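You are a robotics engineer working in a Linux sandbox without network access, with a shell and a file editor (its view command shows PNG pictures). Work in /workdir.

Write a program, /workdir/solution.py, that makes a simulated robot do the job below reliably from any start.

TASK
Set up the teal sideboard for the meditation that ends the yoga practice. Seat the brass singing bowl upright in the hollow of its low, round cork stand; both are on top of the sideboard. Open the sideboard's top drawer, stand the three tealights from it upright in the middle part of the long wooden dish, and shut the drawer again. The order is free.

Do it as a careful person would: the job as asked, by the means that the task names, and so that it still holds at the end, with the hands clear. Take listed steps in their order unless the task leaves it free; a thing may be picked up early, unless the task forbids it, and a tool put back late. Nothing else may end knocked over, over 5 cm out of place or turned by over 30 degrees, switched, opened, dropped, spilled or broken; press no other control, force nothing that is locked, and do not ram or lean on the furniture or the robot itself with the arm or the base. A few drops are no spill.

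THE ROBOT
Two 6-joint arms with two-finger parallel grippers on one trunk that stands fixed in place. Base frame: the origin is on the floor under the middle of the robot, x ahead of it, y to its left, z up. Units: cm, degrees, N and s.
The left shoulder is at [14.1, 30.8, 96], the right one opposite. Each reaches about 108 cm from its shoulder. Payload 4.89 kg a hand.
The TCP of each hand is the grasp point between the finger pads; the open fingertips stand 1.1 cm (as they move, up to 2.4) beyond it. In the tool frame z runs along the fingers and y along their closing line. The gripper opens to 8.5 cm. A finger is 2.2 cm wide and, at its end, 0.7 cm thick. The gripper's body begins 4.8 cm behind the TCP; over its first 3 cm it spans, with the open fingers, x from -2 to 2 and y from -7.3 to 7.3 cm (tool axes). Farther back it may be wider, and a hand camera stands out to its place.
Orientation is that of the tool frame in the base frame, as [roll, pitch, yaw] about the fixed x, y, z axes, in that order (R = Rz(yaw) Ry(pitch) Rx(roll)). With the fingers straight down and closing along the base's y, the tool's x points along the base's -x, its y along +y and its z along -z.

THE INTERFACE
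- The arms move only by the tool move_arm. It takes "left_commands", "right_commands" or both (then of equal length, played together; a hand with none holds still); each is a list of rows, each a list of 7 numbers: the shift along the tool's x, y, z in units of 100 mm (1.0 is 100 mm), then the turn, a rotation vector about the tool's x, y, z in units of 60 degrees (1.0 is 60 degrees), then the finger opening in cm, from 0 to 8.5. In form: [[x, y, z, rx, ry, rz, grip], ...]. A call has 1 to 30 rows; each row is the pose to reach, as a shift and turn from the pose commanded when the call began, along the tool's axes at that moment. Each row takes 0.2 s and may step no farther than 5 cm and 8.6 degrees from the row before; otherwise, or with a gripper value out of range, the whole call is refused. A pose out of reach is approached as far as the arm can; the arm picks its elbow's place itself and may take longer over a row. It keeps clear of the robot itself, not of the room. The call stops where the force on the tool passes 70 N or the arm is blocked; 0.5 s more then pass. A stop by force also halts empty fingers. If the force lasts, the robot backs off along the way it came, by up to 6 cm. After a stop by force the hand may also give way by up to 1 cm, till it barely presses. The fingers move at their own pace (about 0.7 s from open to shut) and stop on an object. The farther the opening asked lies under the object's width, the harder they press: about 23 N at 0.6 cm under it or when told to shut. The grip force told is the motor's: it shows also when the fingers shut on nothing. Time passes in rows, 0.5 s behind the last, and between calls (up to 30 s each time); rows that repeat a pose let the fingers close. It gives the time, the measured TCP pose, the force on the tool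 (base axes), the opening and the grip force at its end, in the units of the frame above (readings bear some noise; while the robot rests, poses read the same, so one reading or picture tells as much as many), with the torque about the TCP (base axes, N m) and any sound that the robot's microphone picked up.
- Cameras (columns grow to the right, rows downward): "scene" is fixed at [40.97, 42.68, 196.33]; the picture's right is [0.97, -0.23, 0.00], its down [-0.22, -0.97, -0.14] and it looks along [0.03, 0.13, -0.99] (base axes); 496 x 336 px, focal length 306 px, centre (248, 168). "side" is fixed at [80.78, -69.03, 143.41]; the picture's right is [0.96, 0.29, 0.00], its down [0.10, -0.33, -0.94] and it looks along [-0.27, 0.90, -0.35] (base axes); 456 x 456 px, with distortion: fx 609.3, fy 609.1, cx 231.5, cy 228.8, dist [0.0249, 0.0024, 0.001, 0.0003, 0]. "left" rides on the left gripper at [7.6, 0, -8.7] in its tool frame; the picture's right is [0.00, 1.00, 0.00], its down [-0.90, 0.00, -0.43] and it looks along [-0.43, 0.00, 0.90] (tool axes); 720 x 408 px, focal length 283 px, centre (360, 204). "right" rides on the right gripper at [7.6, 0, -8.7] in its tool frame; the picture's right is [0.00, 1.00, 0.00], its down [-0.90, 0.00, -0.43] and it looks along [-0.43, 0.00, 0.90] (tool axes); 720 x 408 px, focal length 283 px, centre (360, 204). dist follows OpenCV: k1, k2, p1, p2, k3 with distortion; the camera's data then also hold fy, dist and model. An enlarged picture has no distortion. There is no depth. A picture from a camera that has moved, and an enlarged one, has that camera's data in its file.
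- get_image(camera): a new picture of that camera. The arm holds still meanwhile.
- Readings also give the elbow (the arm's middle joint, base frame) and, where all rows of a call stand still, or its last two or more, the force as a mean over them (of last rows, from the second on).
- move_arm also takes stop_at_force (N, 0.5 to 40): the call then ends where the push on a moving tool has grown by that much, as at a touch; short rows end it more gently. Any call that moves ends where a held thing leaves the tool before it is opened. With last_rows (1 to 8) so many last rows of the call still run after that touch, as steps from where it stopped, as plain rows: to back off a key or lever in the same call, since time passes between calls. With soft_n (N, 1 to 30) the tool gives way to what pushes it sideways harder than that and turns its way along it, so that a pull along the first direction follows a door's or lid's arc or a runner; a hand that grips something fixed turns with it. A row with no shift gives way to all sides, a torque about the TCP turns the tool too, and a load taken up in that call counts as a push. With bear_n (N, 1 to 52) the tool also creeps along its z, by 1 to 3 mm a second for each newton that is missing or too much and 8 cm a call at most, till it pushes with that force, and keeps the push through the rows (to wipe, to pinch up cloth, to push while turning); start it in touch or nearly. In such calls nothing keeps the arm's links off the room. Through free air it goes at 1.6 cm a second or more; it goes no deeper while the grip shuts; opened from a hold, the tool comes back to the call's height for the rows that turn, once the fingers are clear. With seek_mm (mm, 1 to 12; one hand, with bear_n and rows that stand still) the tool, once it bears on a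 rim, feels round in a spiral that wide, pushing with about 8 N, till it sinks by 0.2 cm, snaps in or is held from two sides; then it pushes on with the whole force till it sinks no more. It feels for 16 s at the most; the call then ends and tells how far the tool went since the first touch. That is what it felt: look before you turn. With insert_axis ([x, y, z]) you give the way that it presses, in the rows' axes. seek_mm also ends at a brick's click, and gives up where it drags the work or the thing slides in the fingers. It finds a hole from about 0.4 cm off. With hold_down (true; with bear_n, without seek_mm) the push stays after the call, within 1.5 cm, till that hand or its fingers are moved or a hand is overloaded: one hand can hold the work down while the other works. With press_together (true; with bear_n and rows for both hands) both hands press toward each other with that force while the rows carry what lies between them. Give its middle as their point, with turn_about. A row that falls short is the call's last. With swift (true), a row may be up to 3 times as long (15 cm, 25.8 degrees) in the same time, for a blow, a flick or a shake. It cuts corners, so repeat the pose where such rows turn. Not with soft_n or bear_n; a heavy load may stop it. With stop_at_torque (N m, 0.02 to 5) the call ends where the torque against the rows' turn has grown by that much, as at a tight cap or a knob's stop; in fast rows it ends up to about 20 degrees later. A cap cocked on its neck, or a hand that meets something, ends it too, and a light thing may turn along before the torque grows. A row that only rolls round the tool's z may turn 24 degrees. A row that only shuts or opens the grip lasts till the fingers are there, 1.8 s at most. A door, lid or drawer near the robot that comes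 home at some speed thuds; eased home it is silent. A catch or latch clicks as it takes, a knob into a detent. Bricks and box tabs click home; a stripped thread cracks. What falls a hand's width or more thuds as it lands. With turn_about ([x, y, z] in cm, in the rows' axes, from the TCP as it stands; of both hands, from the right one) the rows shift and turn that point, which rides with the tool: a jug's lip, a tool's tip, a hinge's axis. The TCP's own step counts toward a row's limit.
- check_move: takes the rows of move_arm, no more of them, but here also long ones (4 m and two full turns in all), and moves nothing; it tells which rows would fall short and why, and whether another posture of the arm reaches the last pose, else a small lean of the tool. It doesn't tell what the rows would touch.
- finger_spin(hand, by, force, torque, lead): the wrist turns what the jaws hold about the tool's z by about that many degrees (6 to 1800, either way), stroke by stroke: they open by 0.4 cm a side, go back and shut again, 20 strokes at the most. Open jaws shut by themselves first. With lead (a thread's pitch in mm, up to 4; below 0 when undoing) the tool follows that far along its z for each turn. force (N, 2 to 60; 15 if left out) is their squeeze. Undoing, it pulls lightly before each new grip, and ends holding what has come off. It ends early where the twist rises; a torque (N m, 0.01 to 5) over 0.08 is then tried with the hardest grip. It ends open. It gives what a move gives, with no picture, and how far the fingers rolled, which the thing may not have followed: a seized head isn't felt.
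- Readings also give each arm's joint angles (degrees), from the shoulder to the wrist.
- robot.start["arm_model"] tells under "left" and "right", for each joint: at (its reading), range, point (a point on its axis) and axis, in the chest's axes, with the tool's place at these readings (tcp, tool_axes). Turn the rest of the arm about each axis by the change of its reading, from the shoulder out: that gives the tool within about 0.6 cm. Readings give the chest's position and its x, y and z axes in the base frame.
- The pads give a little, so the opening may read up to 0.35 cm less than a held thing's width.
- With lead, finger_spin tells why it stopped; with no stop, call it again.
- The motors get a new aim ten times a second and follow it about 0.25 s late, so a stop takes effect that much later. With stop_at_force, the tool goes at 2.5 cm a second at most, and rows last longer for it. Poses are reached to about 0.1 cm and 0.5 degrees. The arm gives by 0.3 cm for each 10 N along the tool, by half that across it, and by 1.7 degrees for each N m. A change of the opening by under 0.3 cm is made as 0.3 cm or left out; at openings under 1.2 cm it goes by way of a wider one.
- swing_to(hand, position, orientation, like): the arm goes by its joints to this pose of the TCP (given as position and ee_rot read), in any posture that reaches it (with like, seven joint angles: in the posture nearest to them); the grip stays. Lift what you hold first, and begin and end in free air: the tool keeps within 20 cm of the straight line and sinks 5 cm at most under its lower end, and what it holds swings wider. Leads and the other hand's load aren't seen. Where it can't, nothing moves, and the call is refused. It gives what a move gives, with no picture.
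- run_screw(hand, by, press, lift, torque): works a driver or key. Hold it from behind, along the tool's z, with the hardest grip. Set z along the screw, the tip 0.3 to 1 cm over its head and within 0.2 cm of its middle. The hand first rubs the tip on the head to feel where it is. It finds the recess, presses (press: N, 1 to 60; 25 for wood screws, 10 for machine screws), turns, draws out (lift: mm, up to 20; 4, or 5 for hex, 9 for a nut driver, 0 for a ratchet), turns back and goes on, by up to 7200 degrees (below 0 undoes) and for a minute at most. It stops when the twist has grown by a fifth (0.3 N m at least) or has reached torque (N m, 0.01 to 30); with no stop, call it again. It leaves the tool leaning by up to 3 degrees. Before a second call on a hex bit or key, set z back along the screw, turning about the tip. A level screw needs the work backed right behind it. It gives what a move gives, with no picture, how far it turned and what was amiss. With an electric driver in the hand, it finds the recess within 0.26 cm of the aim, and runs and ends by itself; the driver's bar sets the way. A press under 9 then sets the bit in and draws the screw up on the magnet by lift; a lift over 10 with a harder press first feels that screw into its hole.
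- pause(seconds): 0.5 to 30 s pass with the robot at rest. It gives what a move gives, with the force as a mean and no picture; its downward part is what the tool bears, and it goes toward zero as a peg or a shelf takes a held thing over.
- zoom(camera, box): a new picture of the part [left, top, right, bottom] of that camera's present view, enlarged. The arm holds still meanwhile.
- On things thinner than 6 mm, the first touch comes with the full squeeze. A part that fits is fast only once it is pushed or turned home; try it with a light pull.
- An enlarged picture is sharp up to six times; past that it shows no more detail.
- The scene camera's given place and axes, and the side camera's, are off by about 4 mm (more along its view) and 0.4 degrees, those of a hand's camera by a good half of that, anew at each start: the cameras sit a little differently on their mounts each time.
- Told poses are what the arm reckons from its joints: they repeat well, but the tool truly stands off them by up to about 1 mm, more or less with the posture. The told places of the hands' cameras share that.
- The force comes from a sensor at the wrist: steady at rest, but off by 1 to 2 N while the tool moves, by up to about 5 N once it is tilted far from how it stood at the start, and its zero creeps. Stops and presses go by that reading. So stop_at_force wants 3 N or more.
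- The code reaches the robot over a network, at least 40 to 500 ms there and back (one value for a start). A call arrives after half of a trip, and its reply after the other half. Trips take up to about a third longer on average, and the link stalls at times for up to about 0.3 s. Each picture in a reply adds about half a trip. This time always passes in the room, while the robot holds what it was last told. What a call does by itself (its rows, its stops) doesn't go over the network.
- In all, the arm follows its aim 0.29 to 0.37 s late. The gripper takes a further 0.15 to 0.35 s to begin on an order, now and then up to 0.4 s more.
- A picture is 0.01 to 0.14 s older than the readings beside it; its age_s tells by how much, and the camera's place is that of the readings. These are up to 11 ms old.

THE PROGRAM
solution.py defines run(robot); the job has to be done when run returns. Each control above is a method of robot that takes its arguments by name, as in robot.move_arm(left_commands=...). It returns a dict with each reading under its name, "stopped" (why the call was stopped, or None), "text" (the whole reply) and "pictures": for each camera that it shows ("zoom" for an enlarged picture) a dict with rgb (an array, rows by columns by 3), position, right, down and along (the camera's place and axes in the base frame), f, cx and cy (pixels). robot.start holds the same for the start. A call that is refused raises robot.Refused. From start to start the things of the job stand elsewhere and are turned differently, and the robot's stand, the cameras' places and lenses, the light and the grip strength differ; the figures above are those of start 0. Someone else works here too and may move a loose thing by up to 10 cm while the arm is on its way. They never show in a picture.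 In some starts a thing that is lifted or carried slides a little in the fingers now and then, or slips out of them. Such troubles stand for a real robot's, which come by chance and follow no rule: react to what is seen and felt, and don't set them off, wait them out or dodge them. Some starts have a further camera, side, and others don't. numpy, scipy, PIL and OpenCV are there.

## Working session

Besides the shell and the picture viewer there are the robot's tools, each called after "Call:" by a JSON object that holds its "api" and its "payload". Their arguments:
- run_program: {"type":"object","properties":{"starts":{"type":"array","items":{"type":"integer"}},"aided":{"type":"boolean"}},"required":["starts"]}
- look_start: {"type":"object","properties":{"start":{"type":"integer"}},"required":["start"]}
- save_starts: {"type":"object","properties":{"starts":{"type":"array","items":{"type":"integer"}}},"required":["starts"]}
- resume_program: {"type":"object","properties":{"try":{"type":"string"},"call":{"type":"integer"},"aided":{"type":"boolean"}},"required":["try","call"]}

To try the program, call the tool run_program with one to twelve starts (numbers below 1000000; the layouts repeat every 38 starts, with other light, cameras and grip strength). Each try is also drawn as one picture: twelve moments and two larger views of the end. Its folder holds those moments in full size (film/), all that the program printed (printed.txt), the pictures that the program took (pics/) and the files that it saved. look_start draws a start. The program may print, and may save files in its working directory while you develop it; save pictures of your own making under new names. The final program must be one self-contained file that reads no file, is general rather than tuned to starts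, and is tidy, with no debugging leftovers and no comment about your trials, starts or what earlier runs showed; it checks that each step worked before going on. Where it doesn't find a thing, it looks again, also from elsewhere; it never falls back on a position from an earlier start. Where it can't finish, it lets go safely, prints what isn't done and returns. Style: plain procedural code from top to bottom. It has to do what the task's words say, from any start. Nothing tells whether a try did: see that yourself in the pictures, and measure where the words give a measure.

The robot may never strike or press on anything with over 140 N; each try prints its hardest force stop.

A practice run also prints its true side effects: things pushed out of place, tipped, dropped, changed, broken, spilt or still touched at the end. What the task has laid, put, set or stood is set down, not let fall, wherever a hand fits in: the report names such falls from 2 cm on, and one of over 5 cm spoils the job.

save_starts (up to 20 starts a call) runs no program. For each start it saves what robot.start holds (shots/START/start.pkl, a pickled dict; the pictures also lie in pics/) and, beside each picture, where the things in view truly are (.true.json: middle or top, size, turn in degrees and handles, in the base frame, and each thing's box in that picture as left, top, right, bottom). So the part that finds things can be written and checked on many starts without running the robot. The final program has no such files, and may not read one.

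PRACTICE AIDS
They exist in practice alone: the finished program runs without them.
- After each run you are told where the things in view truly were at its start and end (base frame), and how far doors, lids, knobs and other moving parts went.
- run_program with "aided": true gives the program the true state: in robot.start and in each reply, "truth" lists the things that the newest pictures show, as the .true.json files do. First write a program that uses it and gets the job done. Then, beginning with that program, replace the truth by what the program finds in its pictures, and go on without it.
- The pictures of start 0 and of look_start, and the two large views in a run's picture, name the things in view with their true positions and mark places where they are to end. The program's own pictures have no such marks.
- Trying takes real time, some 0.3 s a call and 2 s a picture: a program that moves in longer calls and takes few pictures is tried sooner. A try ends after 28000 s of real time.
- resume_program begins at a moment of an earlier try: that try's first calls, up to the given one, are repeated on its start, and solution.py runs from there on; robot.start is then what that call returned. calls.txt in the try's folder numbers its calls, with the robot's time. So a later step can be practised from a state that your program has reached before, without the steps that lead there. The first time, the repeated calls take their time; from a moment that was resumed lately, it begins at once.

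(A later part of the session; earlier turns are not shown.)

```bash
cd /workdir; cat src/a_head.py src/b_geom.py
```

```text
"""Sets up the teal sideboard for meditation.

The top drawer is opened, its three tealights are stood in the wooden dish, the drawer is shut, and
the singing bowl is seated in its cork stand.

Lengths are in cm and angles in degrees. A pose is [x, y, z, heading, tilt, roll]: the heading runs
from the hand's camera to its fingers, and a tilt above zero points the fingers toward the heading.
"""
from itertools import product

import cv2
import numpy as np
from scipy.optimize import least_squares
from scipy.spatial.transform import Rotation

HANDS = ("left", "right")
UP = np.array([0.0, 0.0, 1.0])

# The furniture. Depths count from the shut drawer's knob into the sideboard.
TOP_Z = 90.5
FRAME_DEPTH = 36.3
KNOB_Z, KNOB_RADIUS = 80.0, 1.85
DRAWER_TRAVEL, DRAWER_FLOOR_Z, DRAWER_HALF_WIDTH = 24.0, 74.4, 13.0

# The things of the job.
LIGHT_RADIUS, LIGHT_HEIGHT = 1.9, 1.65
DISH_FLOOR_Z, DISH_RIM_Z = 91.3, 95.55
SLOTS = (-6.0, 0.0, 6.0)
STAND_RADIUS, SEAT_Z, STAND_RIM_Z = 6.0, 91.45, 92.5
BOWL_RADIUS, BOWL_WALL_RADIUS, BOWL_HEIGHT, BOWL_WEIGHT = 7.75, 7.3, 8.2, 6.5

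# The hand's camera and the pale strip on the side of a wide open finger, in the tool frame.
CAMERA = np.array([7.6, 0.0, -8.7])
STRIP_Y, STRIP_Z = (4.38, 4.95), (-2.6, 0.92)

# The way of working.
KNOB_OPENING = 6.0
LIGHT_OPENING, LIGHT_SQUEEZE, LIGHT_HELD = 5.0, 2.9, 3.3
BOWL_OPENING, BOWL_HELD = 3.5, 0.12
CARRY_Z, CROSSING_Z, OVERVIEW_Z = 100.0, 104.0, 130.0
OVERVIEW_SIDES = (20, 35, 5)
UPRIGHT = 7.0
FREE_DEPTH = FRAME_DEPTH - BOWL_RADIUS - 0.6


class Setback(Exception):
    """A step did not work."""


# ---------------------------------------------------------------- geometry

def toward(angle):
    return np.array([np.cos(np.radians(angle)), np.sin(np.radians(angle)), 0.0])


def bearing(vector):
    return np.degrees(np.arctan2(vector[1], vector[0]))


def wrapped(angle):
    return (angle + 180.0) % 360.0 - 180.0


def gap(a, b):
    """The level distance between two points."""
    return float(np.hypot(a[0] - b[0], a[1] - b[1]))


def at_height(point, z):
    return np.array([point[0], point[1], z, *point[3:]])


def pose_at(position, heading, tilt=0.0):
    return np.array([*position, heading, tilt, 0.0])


def shifted(pose, shift):
    return np.concatenate([pose[:3] + shift, pose[3:]])


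def tool_axes(pose):
    return Rotation.from_euler("ZYX", [pose[3], -pose[4], pose[5]], degrees=True).as_matrix() * [-1, 1, -1]


def backed(pose, way):
    return shifted(pose, -way * tool_axes(pose)[:, 2])


def pose_from(position, axes):
    heading, pitch, roll = Rotation.from_matrix(axes * [-1, 1, -1]).as_euler("ZYX", degrees=True)
    return np.array([*position, heading, -pitch, roll])


def turned(pose, turn, pivot):
    """The pose after a turn (a rotation vector) about a pivot."""
    matrix = Rotation.from_rotvec(turn, degrees=True).as_matrix()
    return pose_from(pivot + matrix @ (pose[:3] - pivot), matrix @ tool_axes(pose))


def spot(job, depth, side, z):
    """A point given by its depth behind the shut drawer's knob and its way to the left of it."""
    return at_height(job["knob"] + depth * toward(job["yaw"]) + side * toward(job["yaw"] + 90), z)


def depth_of(job, point):
    return (np.asarray(point)[..., :3] - job["knob"]) @ toward(job["yaw"])


def side_of(job, point):
    return (np.asarray(point)[..., :3] - job["knob"]) @ toward(job["yaw"] + 90)


# ---------------------------------------------------------------- reach and clearance

def arm_measures(start, hand):
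    """The lengths that decide what an arm reaches, from the robot's own model."""
    model = start["arm_model"][hand]
    base, shoulder, _, elbow, inner, middle, outer = np.array(model["point"])
    across = np.array(model["axis"][1])
    roll_axis = np.array(model["axis"][6])
    wrist = outer + ((middle - outer) @ roll_axis) * roll_axis
    links = [np.linalg.norm(np.cross(b - a, across)) for a, b in ((shoulder, elbow), (elbow, inner), (inner, wrist))]
    return {"base": base + start["chest position"], "offset": (wrist - base) @ across, "span": links[0] + links[1],
            "wrist": links[2], "tool": np.linalg.norm(np.array(model["tcp"]) - wrist)}


def posture(job, hand, pose):
    """How much reach the arm has to spare at a pose, the bearing of the arm and the roll of its wrist."""
    arm, axes = job["arms"][hand], tool_axes(pose)
    wrist = pose[:3] - arm["tool"] * axes[:, 2] - arm["base"]
    plane = bearing(wrist) - np.degrees(np.arcsin(np.clip(arm["offset"] / np.hypot(*wrist[:2]), -1, 1)))
    across = toward(plane + 90)
    link = np.cross(axes[:, 2], across)
    link /= np.linalg.norm(link)
    spare = arm["span"] - np.linalg.norm(wrist - arm["offset"] * across - arm["wrist"] * link)
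    twist = np.degrees(np.arctan2(np.cross(link, axes[:, 0]) @ axes[:, 2], -link @ axes[:, 0]))
    return spare, plane, twist


def reachable(job, hand, pose, margin=0.4):
    spare, _, twist = posture(job, hand, pose)
    return spare >= margin and abs(twist) <= 167


def lean_for(job, hand, pose, spare=0.4):
    """The turn back toward the shoulder (a rotation vector) that brings a pose within reach."""
    axis = toward(bearing(pose[:3] - job["arms"][hand]["base"]) - 90)
    for lean in np.arange(0.0, 30.0, 1.0):
        if posture(job, hand, turned(pose, lean * axis, pose[:3]))[0] >= spare:
            break
    return lean * axis


def leaned(job, hand, pose):
    return turned(pose, lean_for(job, hand, pose), pose[:3])


def unwound(job, hand, pose):
    """The same pose, with its heading counted the way the wrist turns to it."""
    _, plane, twist = posture(job, hand, pose)
    return pose + [0, 0, 0, 360 * round((plane + twist - pose[3]) / 360), 0, 0]


def passable(job, hand, poses):
    """Whether the arm reaches all of these poses without unwinding its wrist between them."""
    return all(reachable(job, hand, pose, 0.8) for pose in poses) and np.ptp([unwound(job, hand, pose)[3] for pose in poses]) < 90


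def fingertip(opening):
    """How far the fingertips stand beyond the TCP; they swing out as they close."""
    return np.sqrt(5.75 ** 2 - (opening / 2 - 0.57) ** 2) - 3.32


def hand_boxes(opening):
    """The gripper as boxes (x from, x to, y from, y to, z from, z to) in the tool frame."""
    half, tip = opening / 2, fingertip(opening)
    finger = [(-1.1, 1.1, half, half + 0.75, tip - 3.8, tip),
              (-1.1, 1.1, half, half + 1.25, tip - 4.2, tip - 0.7),
              (-1.4, 1.4, half, half + 3.2, tip - 5.8, tip - 4.2),
              (-1.9, 1.9, min(half, 0.5), half + 1.4, -8.0, tip - 4.2),
              (-0.8, 0.8, half + 1.8, (half + 10.1) / 2, -5.6, tip - 5.0),
              (-0.8, 0.8, 3.0, 6.9, -8.6, -5.6)]
    other = [(x0, x1, -y1, -y0, z0, z1) for x0, x1, y0, y1, z0, z1 in finger]
    return finger + other + [(-1.9, 1.9, -4.2, 4.2, -9.5, -4.6)]


def hand_points(opening):
    """Points all over the gripper, its cable box, its camera and the wrist, in the tool frame."""
    boxes = hand_boxes(opening) + [(-5.6, -3.4, -1.7, 1.7, -12.2, -7.8), (6.3, 9.9, -2.3, 2.3, -11.6, -7.8)]
    points = []
    for box in boxes:
        grids = [np.linspace(low, high, 2 + int((high - low) / 1.3)) for low, high in zip(box[::2], box[1::2])]
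        points += list(product(*grids))
    points += [(3.9 if z > -19 else 6.0) * toward(a) + z * UP for a in range(0, 360, 30) for z in np.arange(-9.3, -25, -1.7)]
    return np.array(points)


def block(centre, angle, half_length, half_width, radius, top):
    """An upright obstacle whose ground plan is a rectangle grown by a radius."""
    return centre[0], centre[1], angle, half_length, half_width, radius, top


def distances(points, blocks):
    """How far each point is from the nearest block; below zero inside one."""
    nearest = np.full(points.shape[:-1], np.inf)
    for x, y, angle, half_length, half_width, radius, top in blocks:
        flat = points[..., :2] - (x, y)
        along = np.abs(flat @ toward(angle)[:2]) - half_length
        across = np.abs(flat @ toward(angle + 90)[:2]) - half_width
        aside = np.hypot(np.maximum(along, 0), np.maximum(across, 0)) + np.minimum(np.maximum(along, across), 0) - radius
        above = points[..., 2] - top
        nearest = np.minimum(nearest, np.where((aside > 0) & (above > 0), np.hypot(aside, above), np.maximum(aside, above)))
    return nearest


def clearance(pose, points, blocks):
    return float(distances(pose[:3] + points @ tool_axes(pose).T, blocks).min())


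def arm_clearance(job, hand, pose, points, blocks):
    """The clearance of the hand and of the wrist's housings behind it."""
    arm, along = job["arms"][hand], tool_axes(pose)[:, 2]
    link = np.cross(along, toward(posture(job, hand, pose)[1] + 90))
    housings = pose[:3] - arm["tool"] * along + np.outer((2, -4, -arm["wrist"]), link / np.linalg.norm(link))
    return min(clearance(pose, points, blocks), distances(housings, blocks).min() - 5.5)


def furniture_blocks(job):
    """The sideboard, the mirror and the drawer. Floors lie 1 cm low, as fingertips work close over them."""
    yaw, front = job["yaw"], -job["opened"]
    blocks = [block(spot(job, 20.2, 0, 0), yaw, 20, 70, 0, TOP_Z - 1),
              block(spot(job, 0.5, 0, 0), yaw, 0.3, 70, 0, TOP_Z),
              block(spot(job, FRAME_DEPTH + 20, 0, 0), yaw, 20, 70, 0, 200),
              block(spot(job, front + 3.15, 0, 0), yaw, 0.8, 14.2, 0, 86.0),
              block(spot(job, front + 4.0, 0, 0), yaw, 0.6, 14.0, 0, 83.9),
              block(spot(job, front + 17, 0, 0), yaw, 13, 14.0, 0, DRAWER_FLOOR_Z - 1)]
    return blocks + [block(spot(job, front + 17, side * (DRAWER_HALF_WIDTH + 0.5), 0), yaw, 13, 0.5, 0, 83.9) for side in (-1, 1)]


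def dish_block(dish):
    return block(dish, dish[3], 13.6, 0, 4.6, DISH_RIM_Z)


def dish_blocks(dish):
    """The dish's long walls, their inner slopes and its two ends."""
    along, across = toward(dish[3]), toward(dish[3] + 90)
    blocks = []
    for side in (-1, 1):
        blocks += [block(dish[:3] + side * 4.0 * across, dish[3], 13, 0, 0.55, DISH_RIM_Z),
                   block(dish[:3] + side * 3.4 * across, dish[3], 13, 0, 0.7, DISH_FLOOR_Z + 0.8),
                   block(dish[:3] + side * 14.6 * along, dish[3], 0, 0, 3.7, DISH_RIM_Z)]
    return blocks


def bowl_blocks(job):
    return [block(job["bowl"], 0, 0, 0, BOWL_RADIUS, job["bowl"][2] + 0.2)]


def room_blocks(job, lights=()):
    """All that the hand has to keep clear of, with the given tealights."""
    blocks = furniture_blocks(job) + dish_blocks(job["dish"]) + bowl_blocks(job)
    blocks += [block(job["stand"], 0, 0, 0, STAND_RADIUS, STAND_RIM_Z - 1)]
    return blocks + [block(light, 0, 0, 0, LIGHT_RADIUS, light[2]) for light in lights]
```

```bash
cd /workdir; cat src/c1_see.py src/c2_find.py
```

```text
# ---------------------------------------------------------------- pictures

def project(view, points):
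    rays = points - view["position"]
    depth = np.maximum(rays @ view["along"], 0.5)
    return np.stack([view["cx"] + view["f"] * (rays @ view["right"]) / depth - 0.5,
                     view["cy"] + view["f"] * (rays @ view["down"]) / depth - 0.5], axis=-1)


def sample(image, pixels):
    pixels = pixels.astype(np.float32)
    return cv2.remap(image, pixels[..., 0], pixels[..., 1], cv2.INTER_LINEAR)


def view_of(picture):
    """A picture with its camera, its warmth (red against blue) and its brightness, both as logarithms."""
    view = {key: np.array(picture[key], dtype=float) for key in ("position", "right", "down", "along", "f", "cx", "cy")}
    red, green, blue = np.moveaxis(cv2.GaussianBlur(picture["rgb"].astype(np.float32), (0, 0), 0.7) + 6, -1, 0)
    return {**view, "warmth": np.log(red / blue), "brightness": np.log(red + green + blue), "free": np.ones_like(red)}


def from_tool(view, pose):
    """A hand camera's view in the frame of its own tool."""
    axes = tool_axes(pose)
    return {**view, "position": (view["position"] - pose[:3]) @ axes, **{key: view[key] @ axes for key in ("right", "down", "along")}}


def blanked(view, patches):
    """The view without the convex patches that some sets of pixels span."""
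    hidden = np.zeros(view["free"].shape, np.uint8)
    for pixels in patches:
        cv2.fillConvexPoly(hidden, cv2.convexHull(pixels.astype(np.int32)), 1)
    return {**view, "free": view["free"] * (1 - cv2.dilate(hidden, np.ones((5, 5), np.uint8)))}


def without_gripper(view, pose, opening):
    own = from_tool(view, pose)
    return blanked(view, [project(own, np.array(list(product(box[0:2], box[2:4], box[4:6])))) for box in hand_boxes(opening)])


def rings(*levels, power=2.0):
    """A convex shape made of level rings (height, half length, half width); a higher power makes them boxier."""
    angles = np.linspace(0, 2 * np.pi, 90, endpoint=False)
    unit = [np.sign(wave) * np.abs(wave) ** (2 / power) for wave in (np.cos(angles), np.sin(angles))]
    return np.concatenate([np.column_stack([a * unit[0], b * unit[1], np.full(90, z)]) for z, a, b in levels])


def rotation_of(state):
    return Rotation.from_rotvec([state[4], state[5], 0], degrees=True) * Rotation.from_euler("z", state[3], degrees=True)


def placed(points, state):
    """A shape's points at a state [x, y, z, angle, tip about x, tip about y]."""
    return rotation_of(state).apply(points) + state[:3]


def outline(view, shapes, state):
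    """Points of the shapes that lie on their outlines in a view, and the outward directions there."""
    points, outward = [], []
    for shape in shapes:
        pixels = project(view, placed(shape, state))
        hull = cv2.convexHull(pixels.astype(np.float32), returnPoints=False)[:, 0]
        hull = np.append(hull, hull[0])
        steps = np.diff(pixels[hull], axis=0)
        way = np.concatenate([[0], np.cumsum(np.linalg.norm(steps, axis=1))])
        marks = (np.arange(100) + 0.5) / 100 * way[-1]
        points.append(np.column_stack([np.interp(marks, way, column) for column in shape[hull].T]))
        across = steps[np.searchsorted(way, marks) - 1] @ [[0, -1], [1, 0]]
        outward.append(across / np.linalg.norm(across, axis=1, keepdims=True))
    return np.concatenate(points), np.concatenate(outward)


def fit_outline(view, image, shapes, guess, spread, reach, contrast):
    """Lays the shapes' outlines on the edges where an image falls off outward by some contrast.

    The spread tells how far each part of the state may stray from the guess, the reach how many pixels
    far the first edges are sought. Gives the state, the share of the outline in view, and the share of
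    that which lies on an edge.
    """
    guess, spread = np.array(guess, dtype=float), np.array(spread, dtype=float)
    change = np.zeros(6)
    for width in (reach, reach * 0.6, reach * 0.35, 3.0, 2.0, 2.0):
        state = guess + change * spread
        points, outward = outline(view, shapes, state)
        pixels = project(view, placed(points, state))
        steps = np.arange(-np.ceil(width) - 1.5, np.ceil(width) + 1.6, 0.25)
        lines = pixels[:, None] + steps[:, None] * outward[:, None]
        values, free = sample(image, lines), sample(view["free"], lines) > 0.99
        falls = (values[:, :-12] - values[:, 12:]) * free[:, :-12] * free[:, 12:]
        best = np.argmax(falls * np.exp(-0.5 * (steps[6:-6] / max(width, 2.0)) ** 2), axis=1)
        shown = free[:, len(steps) // 2]
        edges = shown & (falls[np.arange(len(best)), best] > contrast) & (best > 0) & (best < falls.shape[1] - 1)
        if edges.sum() < 12:
            return state, shown.mean(), 0.0
        targets = pixels + steps[6:-6][best, None] * outward

        def misses(change):
            off = ((project(view, placed(points[edges], guess + change * spread)) - targets[edges]) * outward[edges]).sum(axis=1)
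            scale = max(width / 4, 0.6)
            return np.concatenate([np.sign(off) * np.sqrt(np.log1p((off / scale) ** 2)), change])

        change = least_squares(misses, change, method="lm", max_nfev=100).x
    return guess + change * spread, shown.mean(), (np.abs(steps[6:-6][best[edges]]) < 1.3).sum() / shown.sum()


def mount_error(view, pose):
    """Judges a hand's camera by the pale strips on the wide open fingers.

    Gives how far it sits off its told place (tool frame), the warmth at which it shows grey, and how well the strips fit.
    """
    own = from_tool(view, pose)
    strips = [np.array(list(product([1.1], side * np.array(STRIP_Y), STRIP_Z))) for side in (-1, 1)]
    middle = np.array([[1.1, side * np.mean(STRIP_Y), z] for side in (-1, 1) for z in np.linspace(-1.8, -0.4, 6)])
    aside = np.sign(middle[:, 1:2]) * [0, 0.45, 0]
    shifts = np.array(list(product(np.arange(-0.7, 0.71, 0.07), np.arange(-0.6, 0.61, 0.06), [0])))
    inside, *beside = [sample(own["brightness"], project(own, shifts[:, None] + points)) for points in (middle, middle - aside, middle + aside)]
    shift = shifts[np.argmax(np.minimum(inside - np.maximum(*beside), 0.4).mean(axis=1))]
    lengthwise = np.arange(-1.4, -3.8, -0.02)
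    profile = sample(own["brightness"], project(own, middle[::6, None] * [1, 1, 0] + shift + lengthwise[:, None] * UP)).mean(axis=0)
    shift[2] = lengthwise[np.argmax(profile < profile[:15].mean() - 0.4 * (profile[:15].mean() - np.percentile(profile, 25)))] - STRIP_Z[0]
    state, _, share = fit_outline(own, own["brightness"], strips, [*shift, 0, 0, 0], [0.3, 0.3, 0.1, 0, 0, 0], 4, 0.05)
    return -state[:3], float(sample(own["warmth"], project(own, middle[None] + state[:3])).mean()), share


def flatten(view, origin, axes, halves, cell):
    """A grid of points on a plane, and the pixels at which a view shows them."""
    first, second = np.meshgrid(*[np.arange(-half, half + cell, cell) for half in halves])
    grid = origin + first[..., None] * axes[0] + second[..., None] * axes[1]
    return grid, project(view, grid)


def mean_under(values, free, kernel):
    """The mean of the values in view under a kernel at each place, and how much of the kernel is in view."""
    kernel = kernel.astype(np.float32) / kernel.sum()
    total, shown = [cv2.filter2D(layer, -1, kernel, borderType=cv2.BORDER_CONSTANT) for layer in (values * free, free)]
    return total / np.maximum(shown, 0.05), shown


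def likely_places(view, image, ring, origin, axes, halves, angles, band, count):
    """The places and angles on a plane at which an image is highest inside a ring as against just outside."""
    cell, size = band / 3, np.abs(ring[:, :2]).max() + band
    grid, pixels = flatten(view, origin, axes, np.add(halves, size), cell)
    values, free = sample(image, pixels), sample(view["free"], pixels)
    margin, scores = int(size / cell), []
    for angle in angles:
        body = np.zeros((2 * margin + 3, 2 * margin + 3), np.uint8)
        cv2.fillConvexPoly(body, np.round((placed(ring, [0, 0, 0, angle, 0, 0])[:, :2] / cell + margin + 1) * 16).astype(np.int32), 1, shift=4)
        brush = cv2.getStructuringElement(cv2.MORPH_ELLIPSE, (7, 7))
        inside, shown = mean_under(values, free, body - cv2.erode(body, brush))
        outside, _ = mean_under(values, free, cv2.dilate(body, brush) - body)
        scores.append(((inside - outside) * np.clip(2.5 * shown - 0.5, 0, 1))[margin:-margin, margin:-margin])
    grid, score, best = grid[margin:-margin, margin:-margin], np.max(scores, axis=0), np.argmax(scores, axis=0)
    places = []
    while len(places) < count and score.max() > 0.04:
        peak = np.unravel_index(np.argmax(score), score.shape)
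        places.append(np.array([*grid[peak], angles[best[peak]] + bearing(axes[0]), 0, 0]))
        score[np.linalg.norm(grid - grid[peak], axis=-1) < 3] = 0
    return places


def pixels_of(view, point, length):
    """How many pixels a length at a point covers."""
    return length * float(view["f"]) / max((point[:3] - view["position"]) @ view["along"], 1.0)


def best_fits(view, image, shape, places, spread, reach):
    """The places at which a shape's outline really shows, refined, the best first."""
    fits = [fit_outline(view, image, [shape], place, spread, np.clip(pixels_of(view, place, reach), 4, 25), 0.12) for place in places]
    return [(state, share) for state, shown, share in sorted(fits, key=lambda fit: -fit[2]) if shown > 0.25 and share > 0.55]


def level_axes(job):
    return toward(job["yaw"]), toward(job["yaw"] + 90)


def tint(view):
    """Wood, cork and the knob are warmer than the teal paint. Weighted by the light, warmth keeps its edges where shadows fall."""
    light = np.exp(view["brightness"])
    return np.clip(2 * np.tanh(view["warmth"] / 2) * light / cv2.GaussianBlur(light, (0, 0), 8), -1.5, 1.5)


def brassy(view):
    """Brass is warm even where it mirrors the dark."""
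    return np.clip(view["warmth"], -0.8, 1.0)


def plain(view):
    """The tops of the tealights are greyer and brighter than the wood round them."""
    return 0.4 * view["brightness"] - np.minimum(np.abs(view["warmth"]), 0.8)


def shape_of(name):
    """The outline rings of a thing, counted down from the middle of its top."""
    if name == "dish":
        return rings((0, 18.15, 4.63), (-1.5, 17.35, 4.45), (-3.05, 15.6, 4.03), power=2.5)
    if name == "stand":
        return rings((-0.5, 6, 6), (0, 5.1, 5.1), (-2, 6, 6))
    return rings((0, 7.62, 7.62), (-1.6, 7.66, 7.66), (-3.2, 7.58, 7.58), (-4.7, 6.95, 6.95), (-5.9, 5.6, 5.6))


def find_on_top(view, job, name):
    """The state of the dish, the stand or the bowl, sought where it was and then all over the top; None if it does not show."""
    z, spread = {"dish": (DISH_RIM_Z, [1, 1, 0, 3, 0, 0]), "stand": (STAND_RIM_Z, [1, 1, 0, 0, 0, 0]),
                 "bowl": (TOP_Z + BOWL_HEIGHT, [1, 1, 0.5, 0, 3, 3])}[name]
    if name == "stand":
        view = blanked(view, [project(view, placed(shape_of(other), job[other])) for other in ("dish", "bowl") if other in job])
    image, shape = brassy(view) if name == "bowl" else tint(view), shape_of(name)
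    fits = best_fits(view, image, shape, [job[name]], spread, 1.0) if name in job else []
    if not fits or fits[0][1] < 0.75:
        angles = np.arange(-90, 90, 4.0) if name == "dish" else [-job["yaw"]]
        sunk = 3.0 if name == "bowl" else 0.0
        places = likely_places(view, image, shape[:90] * (1 + sunk / 20), spot(job, 19, 10, z - sunk), level_axes(job), (16, 55), angles, 1.0, 4)
        fits += best_fits(view, image, shape, [at_height(place, z) for place in places], spread, 1.0 + sunk / 2)
    if not fits:
        return None
    state = max(fits, key=lambda fit: fit[1])[0]
    if name in job:
        state[3] = job[name][3] + wrapped(2 * (state[3] - job[name][3])) / 2
    return state


def find_knob(view, job, near, halves):
    """The middle of the top drawer's knob, sought on the sideboard's front round a point; None if it does not show."""
    heights = np.linspace(-0.98, 0.98, 11)
    shape = rings(*[(KNOB_RADIUS * up, KNOB_RADIUS * wide, wide) for up, wide in zip(heights, np.sqrt(1 - heights ** 2))])
    places = likely_places(view, tint(view), rings((0, KNOB_RADIUS, KNOB_RADIUS)), near, (toward(job["yaw"] + 90), UP), halves, [0.0], 0.5, 4)
    for place in places:
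        place[:3] = view["position"] + (place[:3] - view["position"]) * (KNOB_Z - view["position"][2]) / (place[2] - view["position"][2])
    fits = best_fits(view, tint(view), shape, places, [1, 1, 0, 0, 0, 0], 0.6)
    return fits[0][0][:3] if fits else None


def find_lights(view, middle, axes, halves, count=5):
    """The middles of the tealights' tops on a level plane round a point. They are the plain grey discs."""
    image, top = plain(view), rings((0, LIGHT_RADIUS, LIGHT_RADIUS))
    places = likely_places(view, image, top, middle, axes, halves, [0.0], 0.6, count)
    lights = []
    for state, share in best_fits(view, image, top, places, [1, 1, 0, 0, 0, 0], 0.6):
        pixels = project(view, placed(top * 0.6, state))[None]
        free = sample(view["free"], pixels) > 0.99
        if free.any() and abs(np.median(sample(view["warmth"], pixels)[free])) < 0.25 and all(gap(state, light) > 3 for light in lights):
            lights.append(state[:3])
    return lights


def find_front(view):
    """Where the sideboard stands, by the lace runner along the front of its dark teal top: a first guess of the knob, and the yaw."""
    cell, length, width = 0.8, 108, 8.6
    grid, pixels = flatten(view, np.array([70.0, 0.0, TOP_Z]), np.eye(3), (75, 130), cell)
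    free, warmth, brightness = [sample(view[key], pixels) for key in ("free", "warmth", "brightness")]
    warmth, brightness = warmth - np.median(warmth[free > 0.5]), brightness - np.median(brightness[free > 0.5])
    pattern = sample(np.sqrt(np.maximum(cv2.cornerMinEigenVal(view["brightness"], 5, 1), 0)), pixels)
    pattern = cv2.morphologyEx(np.clip(pattern / np.median(pattern[free > 0.5]) / 3 - 0.3, 0, 1), cv2.MORPH_OPEN, np.ones((5, 5)))
    lace = pattern * np.exp(-(warmth / 0.4) ** 2) * np.clip(2 * brightness + 1, 0, 1)
    teal = np.clip(-warmth / 0.5, 0, 1) * np.clip(-2 * brightness, 0, 1)
    first, second = np.meshgrid(*[np.arange(-85, 86) * cell] * 2)
    within_reach = (np.abs(grid[..., 0] - 70) < 28) & (np.abs(grid[..., 1]) < 60)
    best = (0.0, np.array([55.0, 0.0, KNOB_Z]), 0.0)
    for yaw in np.arange(-60, 60.1, 1.0):
        depth, side = (first * toward(angle)[0] + second * toward(angle)[1] for angle in (yaw, yaw + 90))
        runner, behind = (np.abs(depth) < width / 2) & (np.abs(side) < length / 2), (np.abs(depth - 18) < 12) & (np.abs(side) < length / 2)
        around = (np.abs(depth) < width / 2 + 3) & (np.abs(side) < length / 2 + 10) & ~runner
        (inside, shown), (outside, _), (paint, _) = mean_under(lace, free, runner), mean_under(lace, free, around), mean_under(teal, free, behind)
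        score = (inside - outside) * np.minimum(paint, 0.3) * np.sqrt(np.maximum(shown, 0)) * within_reach
        peak = np.unravel_index(np.argmax(score), score.shape)
        if score[peak] > best[0]:
            best = (score[peak], at_height(grid[peak] - 5.7 * toward(yaw) + 2.5 * toward(yaw + 90), KNOB_Z), yaw)
    return best


def find_opening(view, job):
    """How far the drawer stands open, by its teal front as seen from above; None if that does not show."""
    front = np.array(list(product((2.35, 3.95), (-14.2, 14.2), (83.9, 86.0))))
    guesses = [np.array([*spot(job, shift - job["opened"], 0, 0), job["yaw"], 0, 0]) for shift in (0, 1.5, 3, 4.5)]
    fits = [fit_outline(view, -view["warmth"], [front], guess, [0.7, 0.7, 0, 0, 0, 0], 10, 0.12) for guess in guesses]
    state, _, share = max(fits, key=lambda fit: fit[2])
    return -depth_of(job, state) if share > 0.55 else None
```

```bash
cd /workdir; cat src/d_motion.py src/d2_look.py
```

```text
# ---------------------------------------------------------------- moving

def where(job, hand):
    axes = Rotation.from_euler("xyz", job["now"][hand + "_ee_rot"], degrees=True).as_matrix()
    return pose_from(job["now"][hand + "_position"], axes)


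def row_to(start, pose, opening):
    axes = tool_axes(start)
    turn = Rotation.from_matrix(axes.T @ tool_axes(pose)).as_rotvec(degrees=True)
    return [float(value) for value in (*(axes.T @ (pose[:3] - start[:3]) / 10), *(turn / 60), opening)]


def send(robot, job, hand, rows, **options):
    """Plays rows on one arm; False where the call was stopped."""
    job["now"] = robot.move_arm(**{hand + "_commands": rows}, **options)
    job["opening"][hand] = rows[-1][6]
    return not job["now"]["stopped"]


def move(robot, job, hand, goal, opening=None, pace=4.0, **options):
    """Goes straight to a pose, easing in and out, at most a pace a row. False where a touch ended it."""
    opening = job["opening"][hand] if opening is None else opening
    start, goal = unwound(job, hand, where(job, hand)), unwound(job, hand, goal)
    way = goal - start
    length = max(np.linalg.norm(way[:3]) / pace, (np.abs(way[3]) + np.abs(way[4:]).sum() / 2) / 7, np.abs(way[4:]).sum() / 7)
    if length > 23:
        return all(move(robot, job, hand, pose, opening, pace, **options) for pose in (start + way / 2, goal))
    count = int(np.ceil(length)) + (1 if "stop_at_force" in options else 3)
    ramp = 1 if "stop_at_force" in options else 4
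    speeds = np.minimum(np.minimum(np.arange(count, 0, -1), np.arange(1, count + 1)), ramp)
    rows = [row_to(start, start + share * way, opening) for share in np.cumsum(speeds) / speeds.sum()]
    if not send(robot, job, hand, rows, **options):
        if "stop_at_force" not in options:
            raise Setback(f"the {hand} arm was stopped: {job['now']['stopped']}")
        return False
    if "soft_n" not in options and np.linalg.norm(where(job, hand)[:3] - goal[:3]) > 1.0:
        raise Setback(f"the {hand} arm does not reach")
    return True


def grip(robot, job, hand, opening):
    """Opens or shuts the fingers and gives the width at which they came to rest."""
    send(robot, job, hand, [[0.0] * 6 + [opening]] * 2)
    return job["now"][hand + "_width"]


def rise(robot, job, hand, height):
    pose = where(job, hand)
    if pose[2] < height - 0.5:
        move(robot, job, hand, leaned(job, hand, at_height(pose, height)), pace=2.5)


def travel(robot, job, hand, goal, opening=None, height=CROSSING_Z):
    """Rises, crosses and comes down to a pose. Wide turns are made in front of the sideboard."""
    rise(robot, job, hand, height)
    start, over = where(job, hand), leaned(job, hand, at_height(goal, max(goal[2], height)))
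    turn = np.abs(unwound(job, hand, over) - unwound(job, hand, start))[3:].max()
    if turn > 40:
        if depth_of(job, start) > 0:
            move(robot, job, hand, shifted(start, -(depth_of(job, start) + 4) * toward(job["yaw"])))
        if depth_of(job, over) > 0:
            move(robot, job, hand, shifted(over, -(depth_of(job, over) + 4) * toward(job["yaw"])), opening)
    move(robot, job, hand, over, opening)
    if goal[2] < height:
        move(robot, job, hand, goal, pace=2.5)


def rest_pose(job, hand):
    """Where an arm waits: high up on its own side, clear of the sideboard and of the other arm."""
    pose = pose_at([49.0, 67.0 if hand == "left" else -67.0, 125.0], 0)
    return shifted(pose, -max(depth_of(job, pose) + 10, 0) * toward(job["yaw"]))


def rest(robot, job, hand):
    pose, goal = where(job, hand), rest_pose(job, hand)
    if np.linalg.norm(pose[:3] - goal[:3]) > 3:
        rise(robot, job, hand, CROSSING_Z)
        if depth_of(job, pose) > 0:
            move(robot, job, hand, shifted(at_height(where(job, hand), max(pose[2], 112)), -(depth_of(job, pose) + 4) * toward(job["yaw"])))
        move(robot, job, hand, goal)


def work_with(robot, job, hand):
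    """Makes room for one hand by sending the other to rest."""
    rest(robot, job, "left" if hand == "right" else "right")
    job["hand"] = hand
    return hand


def nearest_hand(job, *points):
    return min(HANDS, key=lambda hand: sum(gap(job["arms"][hand]["base"], point) for point in points))


def set_down(robot, job, hand, lowest):
    """Lowers what the hand holds until it touches; False where nothing was felt down to a height."""
    return not move(robot, job, hand, at_height(where(job, hand), lowest), pace=0.15, stop_at_force=3.5)


def holding(job, hand):
    return job["held"] is not None and job["now"][hand + "_width"] > (LIGHT_HELD if job["held"] == "light" else BOWL_HELD)


def release(robot, job, hand):
    """Opens the fingers no wider than they must, and takes the hand out from under the top and up."""
    opening = BOWL_OPENING if job["held"] == "bowl" else LIGHT_OPENING - 0.3
    if job["opening"][hand] < 3:
        grip(robot, job, hand, opening)
    job["held"], pose = None, where(job, hand)
    if pose[2] < TOP_Z and depth_of(job, pose) > -3:
        move(robot, job, hand, shifted(pose, -(depth_of(job, pose) + 4) * toward(job["yaw"])), pace=1.0)
    move(robot, job, hand, shifted(where(job, hand), 2 * UP), pace=1.0)
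    rise(robot, job, hand, CROSSING_Z)


def touch_pose(point, heading, tilt, roll=0.0):
    """The pose that has the lowest edge of the shut fingertips at a point."""
    pose = np.array([*point, heading, tilt, roll])
    axes = tool_axes(pose)
    return shifted(pose, axes @ [*(np.sign(axes[2, :2].round(2)) * (1.1, 0.7)), -fingertip(0.0)])


def drag(robot, job, hand, pose, shift):
    """Presses the shut fingertips lightly on a thing and draws it over its ground."""
    move(robot, job, hand, at_height(pose, where(job, hand)[2]), 0.0)
    move(robot, job, hand, shifted(pose, 1.0 * UP), pace=0.5, stop_at_force=4)
    if not set_down(robot, job, hand, pose[2] - 0.6) or where(job, hand)[2] > pose[2] + 0.7:
        raise Setback("the fingertips did not come down on the thing to be drawn")
    move(robot, job, hand, shifted(where(job, hand), -0.13 * UP))
    move(robot, job, hand, shifted(where(job, hand), shift), pace=0.4, stop_at_force=12)
    move(robot, job, hand, shifted(where(job, hand), 3 * UP), pace=1.0)


# ---------------------------------------------------------------- looking

def look(robot, job, hand):
    """What a hand's camera shows now, with its mount and its colour cast corrected and its own gripper blanked."""
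    view, pose, width = view_of(robot.get_image(camera=hand)["pictures"][hand]), where(job, hand), job["now"][hand + "_width"]
    if job["mounts"][hand][2] < 0.7 and width > 8.3:
        job["mounts"][hand] = mount_error(view, pose)
    offset, grey, share = job["mounts"][hand]
    if share > 0.5:
        view["position"] += tool_axes(pose) @ offset
        view["warmth"] -= grey
    return without_gripper(view, pose, width)


def overview(robot, job, hand, side):
    """A look at the sideboard's top from high over its front edge."""
    travel(robot, job, hand, leaned(job, hand, pose_at(spot(job, 0, side, OVERVIEW_Z), job["yaw"], 18)), None if job["held"] else 8.5)
    return look(robot, job, hand)


def locate(robot, job, hand, name, view):
    """Notes where the dish, the stand or the bowl is, by a view or else by overviews. Gives the view that showed it."""
    for side in (None, *OVERVIEW_SIDES):
        view = view if side is None else overview(robot, job, hand, side)
        state = find_on_top(view, job, name)
        if state is not None:
            job[name] = state
            return view
    raise Setback(f"the {name} is not to be seen")


def confirm(robot, job, hand, name, tolerance):
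    """Looks afresh at a thing that the hand is about to work on; it has to be near its known place."""
    known, view = job[name], look(robot, job, hand)
    if locate(robot, job, hand, name, view) is not view or gap(known, job[name]) > tolerance:
        raise Setback(f"the {name} is not where it was")


def survey(robot, job):
    """Finds the sideboard's front and the things on its top."""
    _, job["knob"], job["yaw"] = find_front(view_of(robot.get_image(camera="scene")["pictures"]["scene"]))
    hand = work_with(robot, job, nearest_hand(job, spot(job, 0, 25, 0)))
    for side in (OVERVIEW_SIDES[0], *OVERVIEW_SIDES):
        guess, view = job["knob"], overview(robot, job, hand, side)
        score, knob, yaw = find_front(view)
        if score > 0.02:
            job["knob"], job["yaw"] = knob, yaw
            if gap(guess, knob) < 8:
                for name in ("dish", "bowl", "stand"):
                    locate(robot, job, hand, name, view)
                return
    raise Setback("the sideboard is not to be seen")
```

```bash
cd /workdir; sed -n 1,270p src/e_task.py
```

```text
# ---------------------------------------------------------------- the drawer

def drawer_hand(job):
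    """The hand that can draw the knob all the way without folding its arm against the trunk."""
    wrist = spot(job, -DRAWER_TRAVEL - 15, 0, 0)
    return min(HANDS, key=lambda hand: abs(gap(job["arms"][hand]["base"], wrist) - 50))


def knob_pose(job, back=0.0):
    return backed(pose_at(spot(job, -job["opened"] - 0.5, 0, KNOB_Z), job["yaw"], 38), back)


def locate_knob(robot, job):
    hand = work_with(robot, job, drawer_hand(job))
    guess = job["knob"]
    for side, breadth in ((0, 8), (15, 25), (-15, 25)):
        travel(robot, job, hand, pose_at(spot(job, -20, side, CROSSING_Z), job["yaw"], 35), 8.5)
        knob = find_knob(look(robot, job, hand), job, guess, (breadth, 4))
        if knob is not None:
            job["knob"] = knob
            travel(robot, job, hand, knob_pose(job, 8), KNOB_OPENING)
            knob = find_knob(look(robot, job, hand), job, knob, (2, 2))
        job["knob"] = guess if knob is None else knob
        if knob is not None:
            return
    raise Setback("the top drawer's knob is not to be seen")


def look_at_knob(robot, job, hand):
    """Notes how far the drawer stands open. The way that its knob has come also tells the sideboard's yaw."""
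    knob = find_knob(look(robot, job, hand), job, spot(job, -job["opened"], 0, KNOB_Z), (3, 4))
    if knob is not None:
        if depth_of(job, knob) < -0.8 * DRAWER_TRAVEL:
            job["yaw"] += wrapped(bearing(job["knob"] - knob) - job["yaw"])
        job["opened"] = -depth_of(job, knob)


def slide_drawer(robot, job, opened):
    """Takes the knob, eases the drawer out or home until it meets its stop, and sees where it stands."""
    hand = work_with(robot, job, drawer_hand(job))
    if np.linalg.norm(where(job, hand)[:3] - knob_pose(job, 8)[:3]) > 3:
        travel(robot, job, hand, knob_pose(job, 8), KNOB_OPENING)
        look_at_knob(robot, job, hand)
    move(robot, job, hand, knob_pose(job, 4), KNOB_OPENING)
    move(robot, job, hand, knob_pose(job), pace=0.4, stop_at_force=6)
    if abs(grip(robot, job, hand, 0.0) - 2 * KNOB_RADIUS) < 0.5:
        begin, way = where(job, hand), opened - job["opened"]
        pull = -np.sign(way) * toward(job["yaw"])
        if move(robot, job, hand, shifted(begin, max(abs(way) - 1.5, 0) * pull), pace=1.1, stop_at_force=20, soft_n=4):
            move(robot, job, hand, shifted(where(job, hand), 3 * pull), pace=0.08, stop_at_force=8)
        job["opened"] += depth_of(job, begin) - depth_of(job, where(job, hand))
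    grip(robot, job, hand, KNOB_OPENING)
    move(robot, job, hand, backed(where(job, hand), 8), pace=2)
    look_at_knob(robot, job, hand)
    if abs(job["opened"] - opened) > (1.5 if opened else 0.5):
        raise Setback(f"the drawer stands {job['opened']:.1f} cm open")


def open_drawer(robot, job):
    slide_drawer(robot, job, DRAWER_TRAVEL)


def shut_drawer(robot, job):
    slide_drawer(robot, job, 0.0)


# ---------------------------------------------------------------- the tealights

def dish_axes(job):
    return toward(job["dish"][3]), toward(job["dish"][3] + 90)


def dish_point(job, along, across=0.0):
    """The middle of the top of a tealight that stands in the dish."""
    return at_height(job["dish"][:3] + np.array([along, across]) @ dish_axes(job), DISH_FLOOR_Z + LIGHT_HEIGHT)


def in_slot(place):
    return min(abs(place[0] - slot) for slot in SLOTS) < 1.3 and abs(place[1]) < 0.9


def lights_stood(job):
    return sum(in_slot(place) for place in job["in dish"])


def look_into_dish(robot, job, hand, expected):
    """Notes the tealights in the dish, along and across it. Looks again from elsewhere where fewer show than expected."""
    job["in dish"] = []
    for side in (None, side_of(job, job["dish"])):
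        view = locate(robot, job, hand, "dish", look(robot, job, hand) if side is None else overview(robot, job, hand, side))
        lights = find_lights(view, dish_point(job, 0), dish_axes(job), (14, 2.5))
        if len(lights) > len(job["in dish"]):
            job["in dish"] = [dish_axes(job) @ (light - job["dish"][:3]) for light in lights]
        if len(job["in dish"]) >= expected:
            return


def loose_lights(robot, job, hand):
    """Tealights that are still to be stood: those astray in the dish, else those in the drawer, else any on the top."""
    lights = [dish_point(job, *place) for place in job["in dish"] if not in_slot(place)]
    for depth, tilt in ((-12, -25), (-18, 15)):
        if not lights:
            travel(robot, job, hand, pose_at(spot(job, depth, 0, CARRY_Z), job["yaw"], tilt), 8.5, CARRY_Z)
            view = look(robot, job, hand)
            job["opened"] = find_opening(view, job) or job["opened"]
            middle = spot(job, 17.5 - job["opened"], 0, DRAWER_FLOOR_Z + LIGHT_HEIGHT)
            lights = find_lights(view, middle, level_axes(job), (12, DRAWER_HALF_WIDTH - 1))
    for side in (5, 20):
        if not lights:
            lights = find_lights(overview(robot, job, hand, side), spot(job, 17, 10, TOP_Z + LIGHT_HEIGHT), level_axes(job), (16, 22), 10)
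            lights = [light for light in lights if distances(light, [dish_block(job["dish"])]) > 0]
    return lights


def light_pose(light, heading, tilt):
    """The grasp of a tealight, given by the middle of its top, with the fingertips just off the ground."""
    along = tool_axes(pose_at(light, heading, tilt))[:, 2]
    tip_height = 0.25 + 1.1 * abs(np.sin(np.radians(tilt)))
    tip = light + (1.1 - LIGHT_HEIGHT) * UP + along * (1.1 - tip_height) / -along[2]
    return pose_at(tip - fingertip(2 * LIGHT_RADIUS) * along, heading, tilt)


def slot_pose(job, hand, along, tilt, offset):
    """The pose that stands a held tealight in the dish, fingers closing along it, and the lean that its reach asks for."""
    point, options = dish_point(job, along), []
    for turn in (90, -90):
        pose = pose_at(point, job["dish"][3] + turn, tilt)
        pose = shifted(pose, -tool_axes(pose) @ offset)
        lean = lean_for(job, hand, shifted(pose, 2 * UP), 0.6)
        pose = turned(pose, lean, point - LIGHT_HEIGHT * UP)
        twist = abs(posture(job, hand, pose)[2])
        options.append((np.linalg.norm(lean) + (twist / 200 if twist < 165 else 90), pose))
    return min(options, key=lambda option: option[0])[::-1]


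def free_slot(job):
    """The place along the dish's middle part that is farthest from the tealights already stood."""
    stood = [place[0] for place in job["in dish"] if in_slot(place)]
    return max(np.linspace(SLOTS[0], SLOTS[-1], 61), key=lambda along: min([abs(along - other) for other in stood], default=0))


def best_grasp(job, hand, light, others, tilts):
    """The roomiest grasp of a tealight that keeps it in the camera's sight, and how much room that leaves."""
    points = np.vstack([hand_points(LIGHT_OPENING), np.linspace(0.2, 0.9, 8)[:, None] * CAMERA])
    blocks, best = room_blocks(job, others), (-np.inf, -np.inf, None)
    for heading, tilt in product(np.arange(0, 360, 10) + job["yaw"], tilts):
        pose = light_pose(light, heading, tilt)
        if reachable(job, hand, pose, 1.0):
            room = clearance(pose, points, blocks)
            score = min(room, 1.0) - abs(tilt) / 200 - abs(posture(job, hand, pose)[2]) / 2000
            if score > best[0]:
                best = (score, room, pose)
    return best[1:]


def light_near(robot, job, hand, light, tolerance):
    """Looks afresh at a tealight that the hand is about to work on; it has to be near its known place."""
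    seen = find_lights(look(robot, job, hand), light, level_axes(job), (1.5, 1.5), 1)
    if not seen or gap(seen[0], light) > tolerance:
        raise Setback("the tealight is not where it was")
    return seen[0]


def drawing_stances(job, hand, point, blocks):
    """The best headings, tilts and rolls at which the shut fingertips reach a point in the drawer, with their merits."""
    points, stances = hand_points(0.0), []
    for heading, tilt, roll in product(np.arange(0, 360, 10) + job["yaw"], (-45, -35, -25, -10, 0, 25, 35, 45), (-40, -25, 0, 25, 40)):
        pose = touch_pose(point, heading, tilt, roll)
        if np.hypot(tilt, roll) > 20 and reachable(job, hand, pose, 0.8):
            room = arm_clearance(job, hand, pose, points, blocks)
            if room > 0:
                stances.append((min(room, 1.2) - abs(tilt) / 200 - abs(roll) / 100, (heading, tilt, roll)))
    return sorted(stances, reverse=True)


def draw_light_out(robot, job, hand, light, others):
    """Draws a tealight that stands too near the drawer's walls toward the drawer's middle."""
    places = [spot(job, depth - job["opened"], side, light[2]) for depth in (11, 13, 15, 17) for side in (-6, -3, 0, 3, 6)]
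    way, points, blocks = np.linspace(0.3, 1, 6)[:, None], hand_points(0.0), room_blocks(job, others)
    point = light + 0.4 * toward(bearing(np.mean(places, axis=0) - light))
    best = (-np.inf, None, None)
    for (merit, stance), place in product(drawing_stances(job, hand, point, blocks), places):
        crowding = max([0.0] + [5 - np.linalg.norm(light + way * (place - light) - other, axis=1).min() for other in others])
        merit -= crowding + abs(gap(place, light) - 4) / 8
        poses = [shifted(touch_pose(point, *stance), share * (place - light)) for share in (0, 0.5, 1)]
        if merit > best[0] and passable(job, hand, poses):
            rooms = [arm_clearance(job, hand, pose, points, blocks) for pose in poses]
            if min(rooms) > min(rooms[0], 1.0) - 0.1:
                best = (merit, poses[0], place)
    _, pose, place = best
    if pose is None:
        raise Setback("there is no room for the hand at the tealight")
    travel(robot, job, hand, shifted(pose, 11 * UP), 0.0, CARRY_Z)
    drag(robot, job, hand, pose, place - light)


def take_light(robot, job, hand, light, pose):
    """Picks a tealight up and gives the middle of its top in the tool frame."""
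    travel(robot, job, hand, shifted(pose, 10 * UP), LIGHT_OPENING, CARRY_Z)
    move(robot, job, hand, shifted(pose, 3.5 * UP), pace=0.6, stop_at_force=5)
    light = light_near(robot, job, hand, light, 1.0)
    pose = light_pose(light, pose[3], pose[4])
    move(robot, job, hand, shifted(pose, 2.5 * UP), stop_at_force=5)
    if not move(robot, job, hand, pose, pace=0.25, stop_at_force=4) and where(job, hand)[2] > pose[2] + 0.5:
        raise Setback("the hand met something on its way to the tealight")
    light_near(robot, job, hand, light, 0.5)
    if grip(robot, job, hand, LIGHT_SQUEEZE) < LIGHT_HELD:
        raise Setback("the fingers missed the tealight")
    job["held"], job["back"] = "light", where(job, hand)
    return tool_axes(pose).T @ (light - job["back"][:3])


def lower_into_dish(robot, job, hand, tilt, offset):
    """Brings the held tealight down on the dish's floor; False where the dish had moved or something else was felt."""
    travel(robot, job, hand, leaned(job, hand, at_height(slot_pose(job, hand, 0, tilt, offset)[0], CROSSING_Z)), height=CARRY_Z)
    locate(robot, job, hand, "dish", look(robot, job, hand))
    goal, _ = slot_pose(job, hand, free_slot(job), tilt, offset)
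    travel(robot, job, hand, leaned(job, hand, shifted(goal, 6 * UP)), height=CARRY_Z)
    if not move(robot, job, hand, shifted(goal, 2 * UP), pace=0.5, stop_at_force=4):
        return False
    seen = find_on_top(look(robot, job, hand), job, "dish")
    if seen is None or np.any(np.abs(dish_axes(job) @ (seen - job["dish"])[:3]) > (1.5, 0.6)):
        return False
    return set_down(robot, job, hand, goal[2] - 0.7) and where(job, hand)[2] < goal[2] + 1.4


def stand_one_light(robot, job):
    """Carries a tealight to the dish or, where none can be grasped, draws one clear of the drawer's walls."""
    hand = work_with(robot, job, nearest_hand(job, spot(job, -12, 0, 0), job["dish"]))
    lights = loose_lights(robot, job, hand)
    if not lights:
        look_into_dish(robot, job, hand, 3)
        raise Setback("no further tealight is to be seen")
    leans = {tilt: slot_pose(job, hand, free_slot(job), tilt, UP)[1] for tilt in range(-15, 16, 5)}
    tilts = [tilt for tilt, lean in leans.items() if lean < min(leans.values()) + 2]
    stood = [dish_point(job, *place) for place in job["in dish"] if in_slot(place)]
    others = [stood + [other for other in lights if other is not light] for light in lights]
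    grasps = [best_grasp(job, hand, light, near, tilts) for light, near in zip(lights, others)]
    choice = int(np.argmax([room for room, _ in grasps]))
    light, (room, pose) = lights[choice], grasps[choice]
    awkward, job["tried"] = job["tried"] is not None and gap(job["tried"], light) < 1, light
    if light[2] < TOP_Z and (room < 0.5 or awkward):
        job["tried"] = None
        return draw_light_out(robot, job, hand, light, others[choice])
    if room < -0.2:
        raise Setback("there is no room for the hand at the tealight")
    job["in dish"] = [place for place in job["in dish"] if gap(dish_point(job, *place), light) > 1]
    offset = take_light(robot, job, hand, light, pose)
    rise(robot, job, hand, CARRY_Z)
    if light[2] < TOP_Z:
        move(robot, job, hand, pose_at(spot(job, -8, 0, CARRY_Z), slot_pose(job, hand, 0, pose[4], offset)[0][3], pose[4]))
    for _ in range(3):
        if lower_into_dish(robot, job, hand, pose[4], offset):
            release(robot, job, hand)
            return look_into_dish(robot, job, hand, len(job["in dish"]) + 1)
        if not holding(job, hand):
            raise Setback("the tealight has left the fingers")
    raise Setback("the tealight does not come down in the dish")


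def stand_lights(robot, job):
    for _ in range(8):
        if lights_stood(job) < 3:
            if job["opened"] < DRAWER_TRAVEL - 2.5:
                open_drawer(robot, job)
            stand_one_light(robot, job)
```

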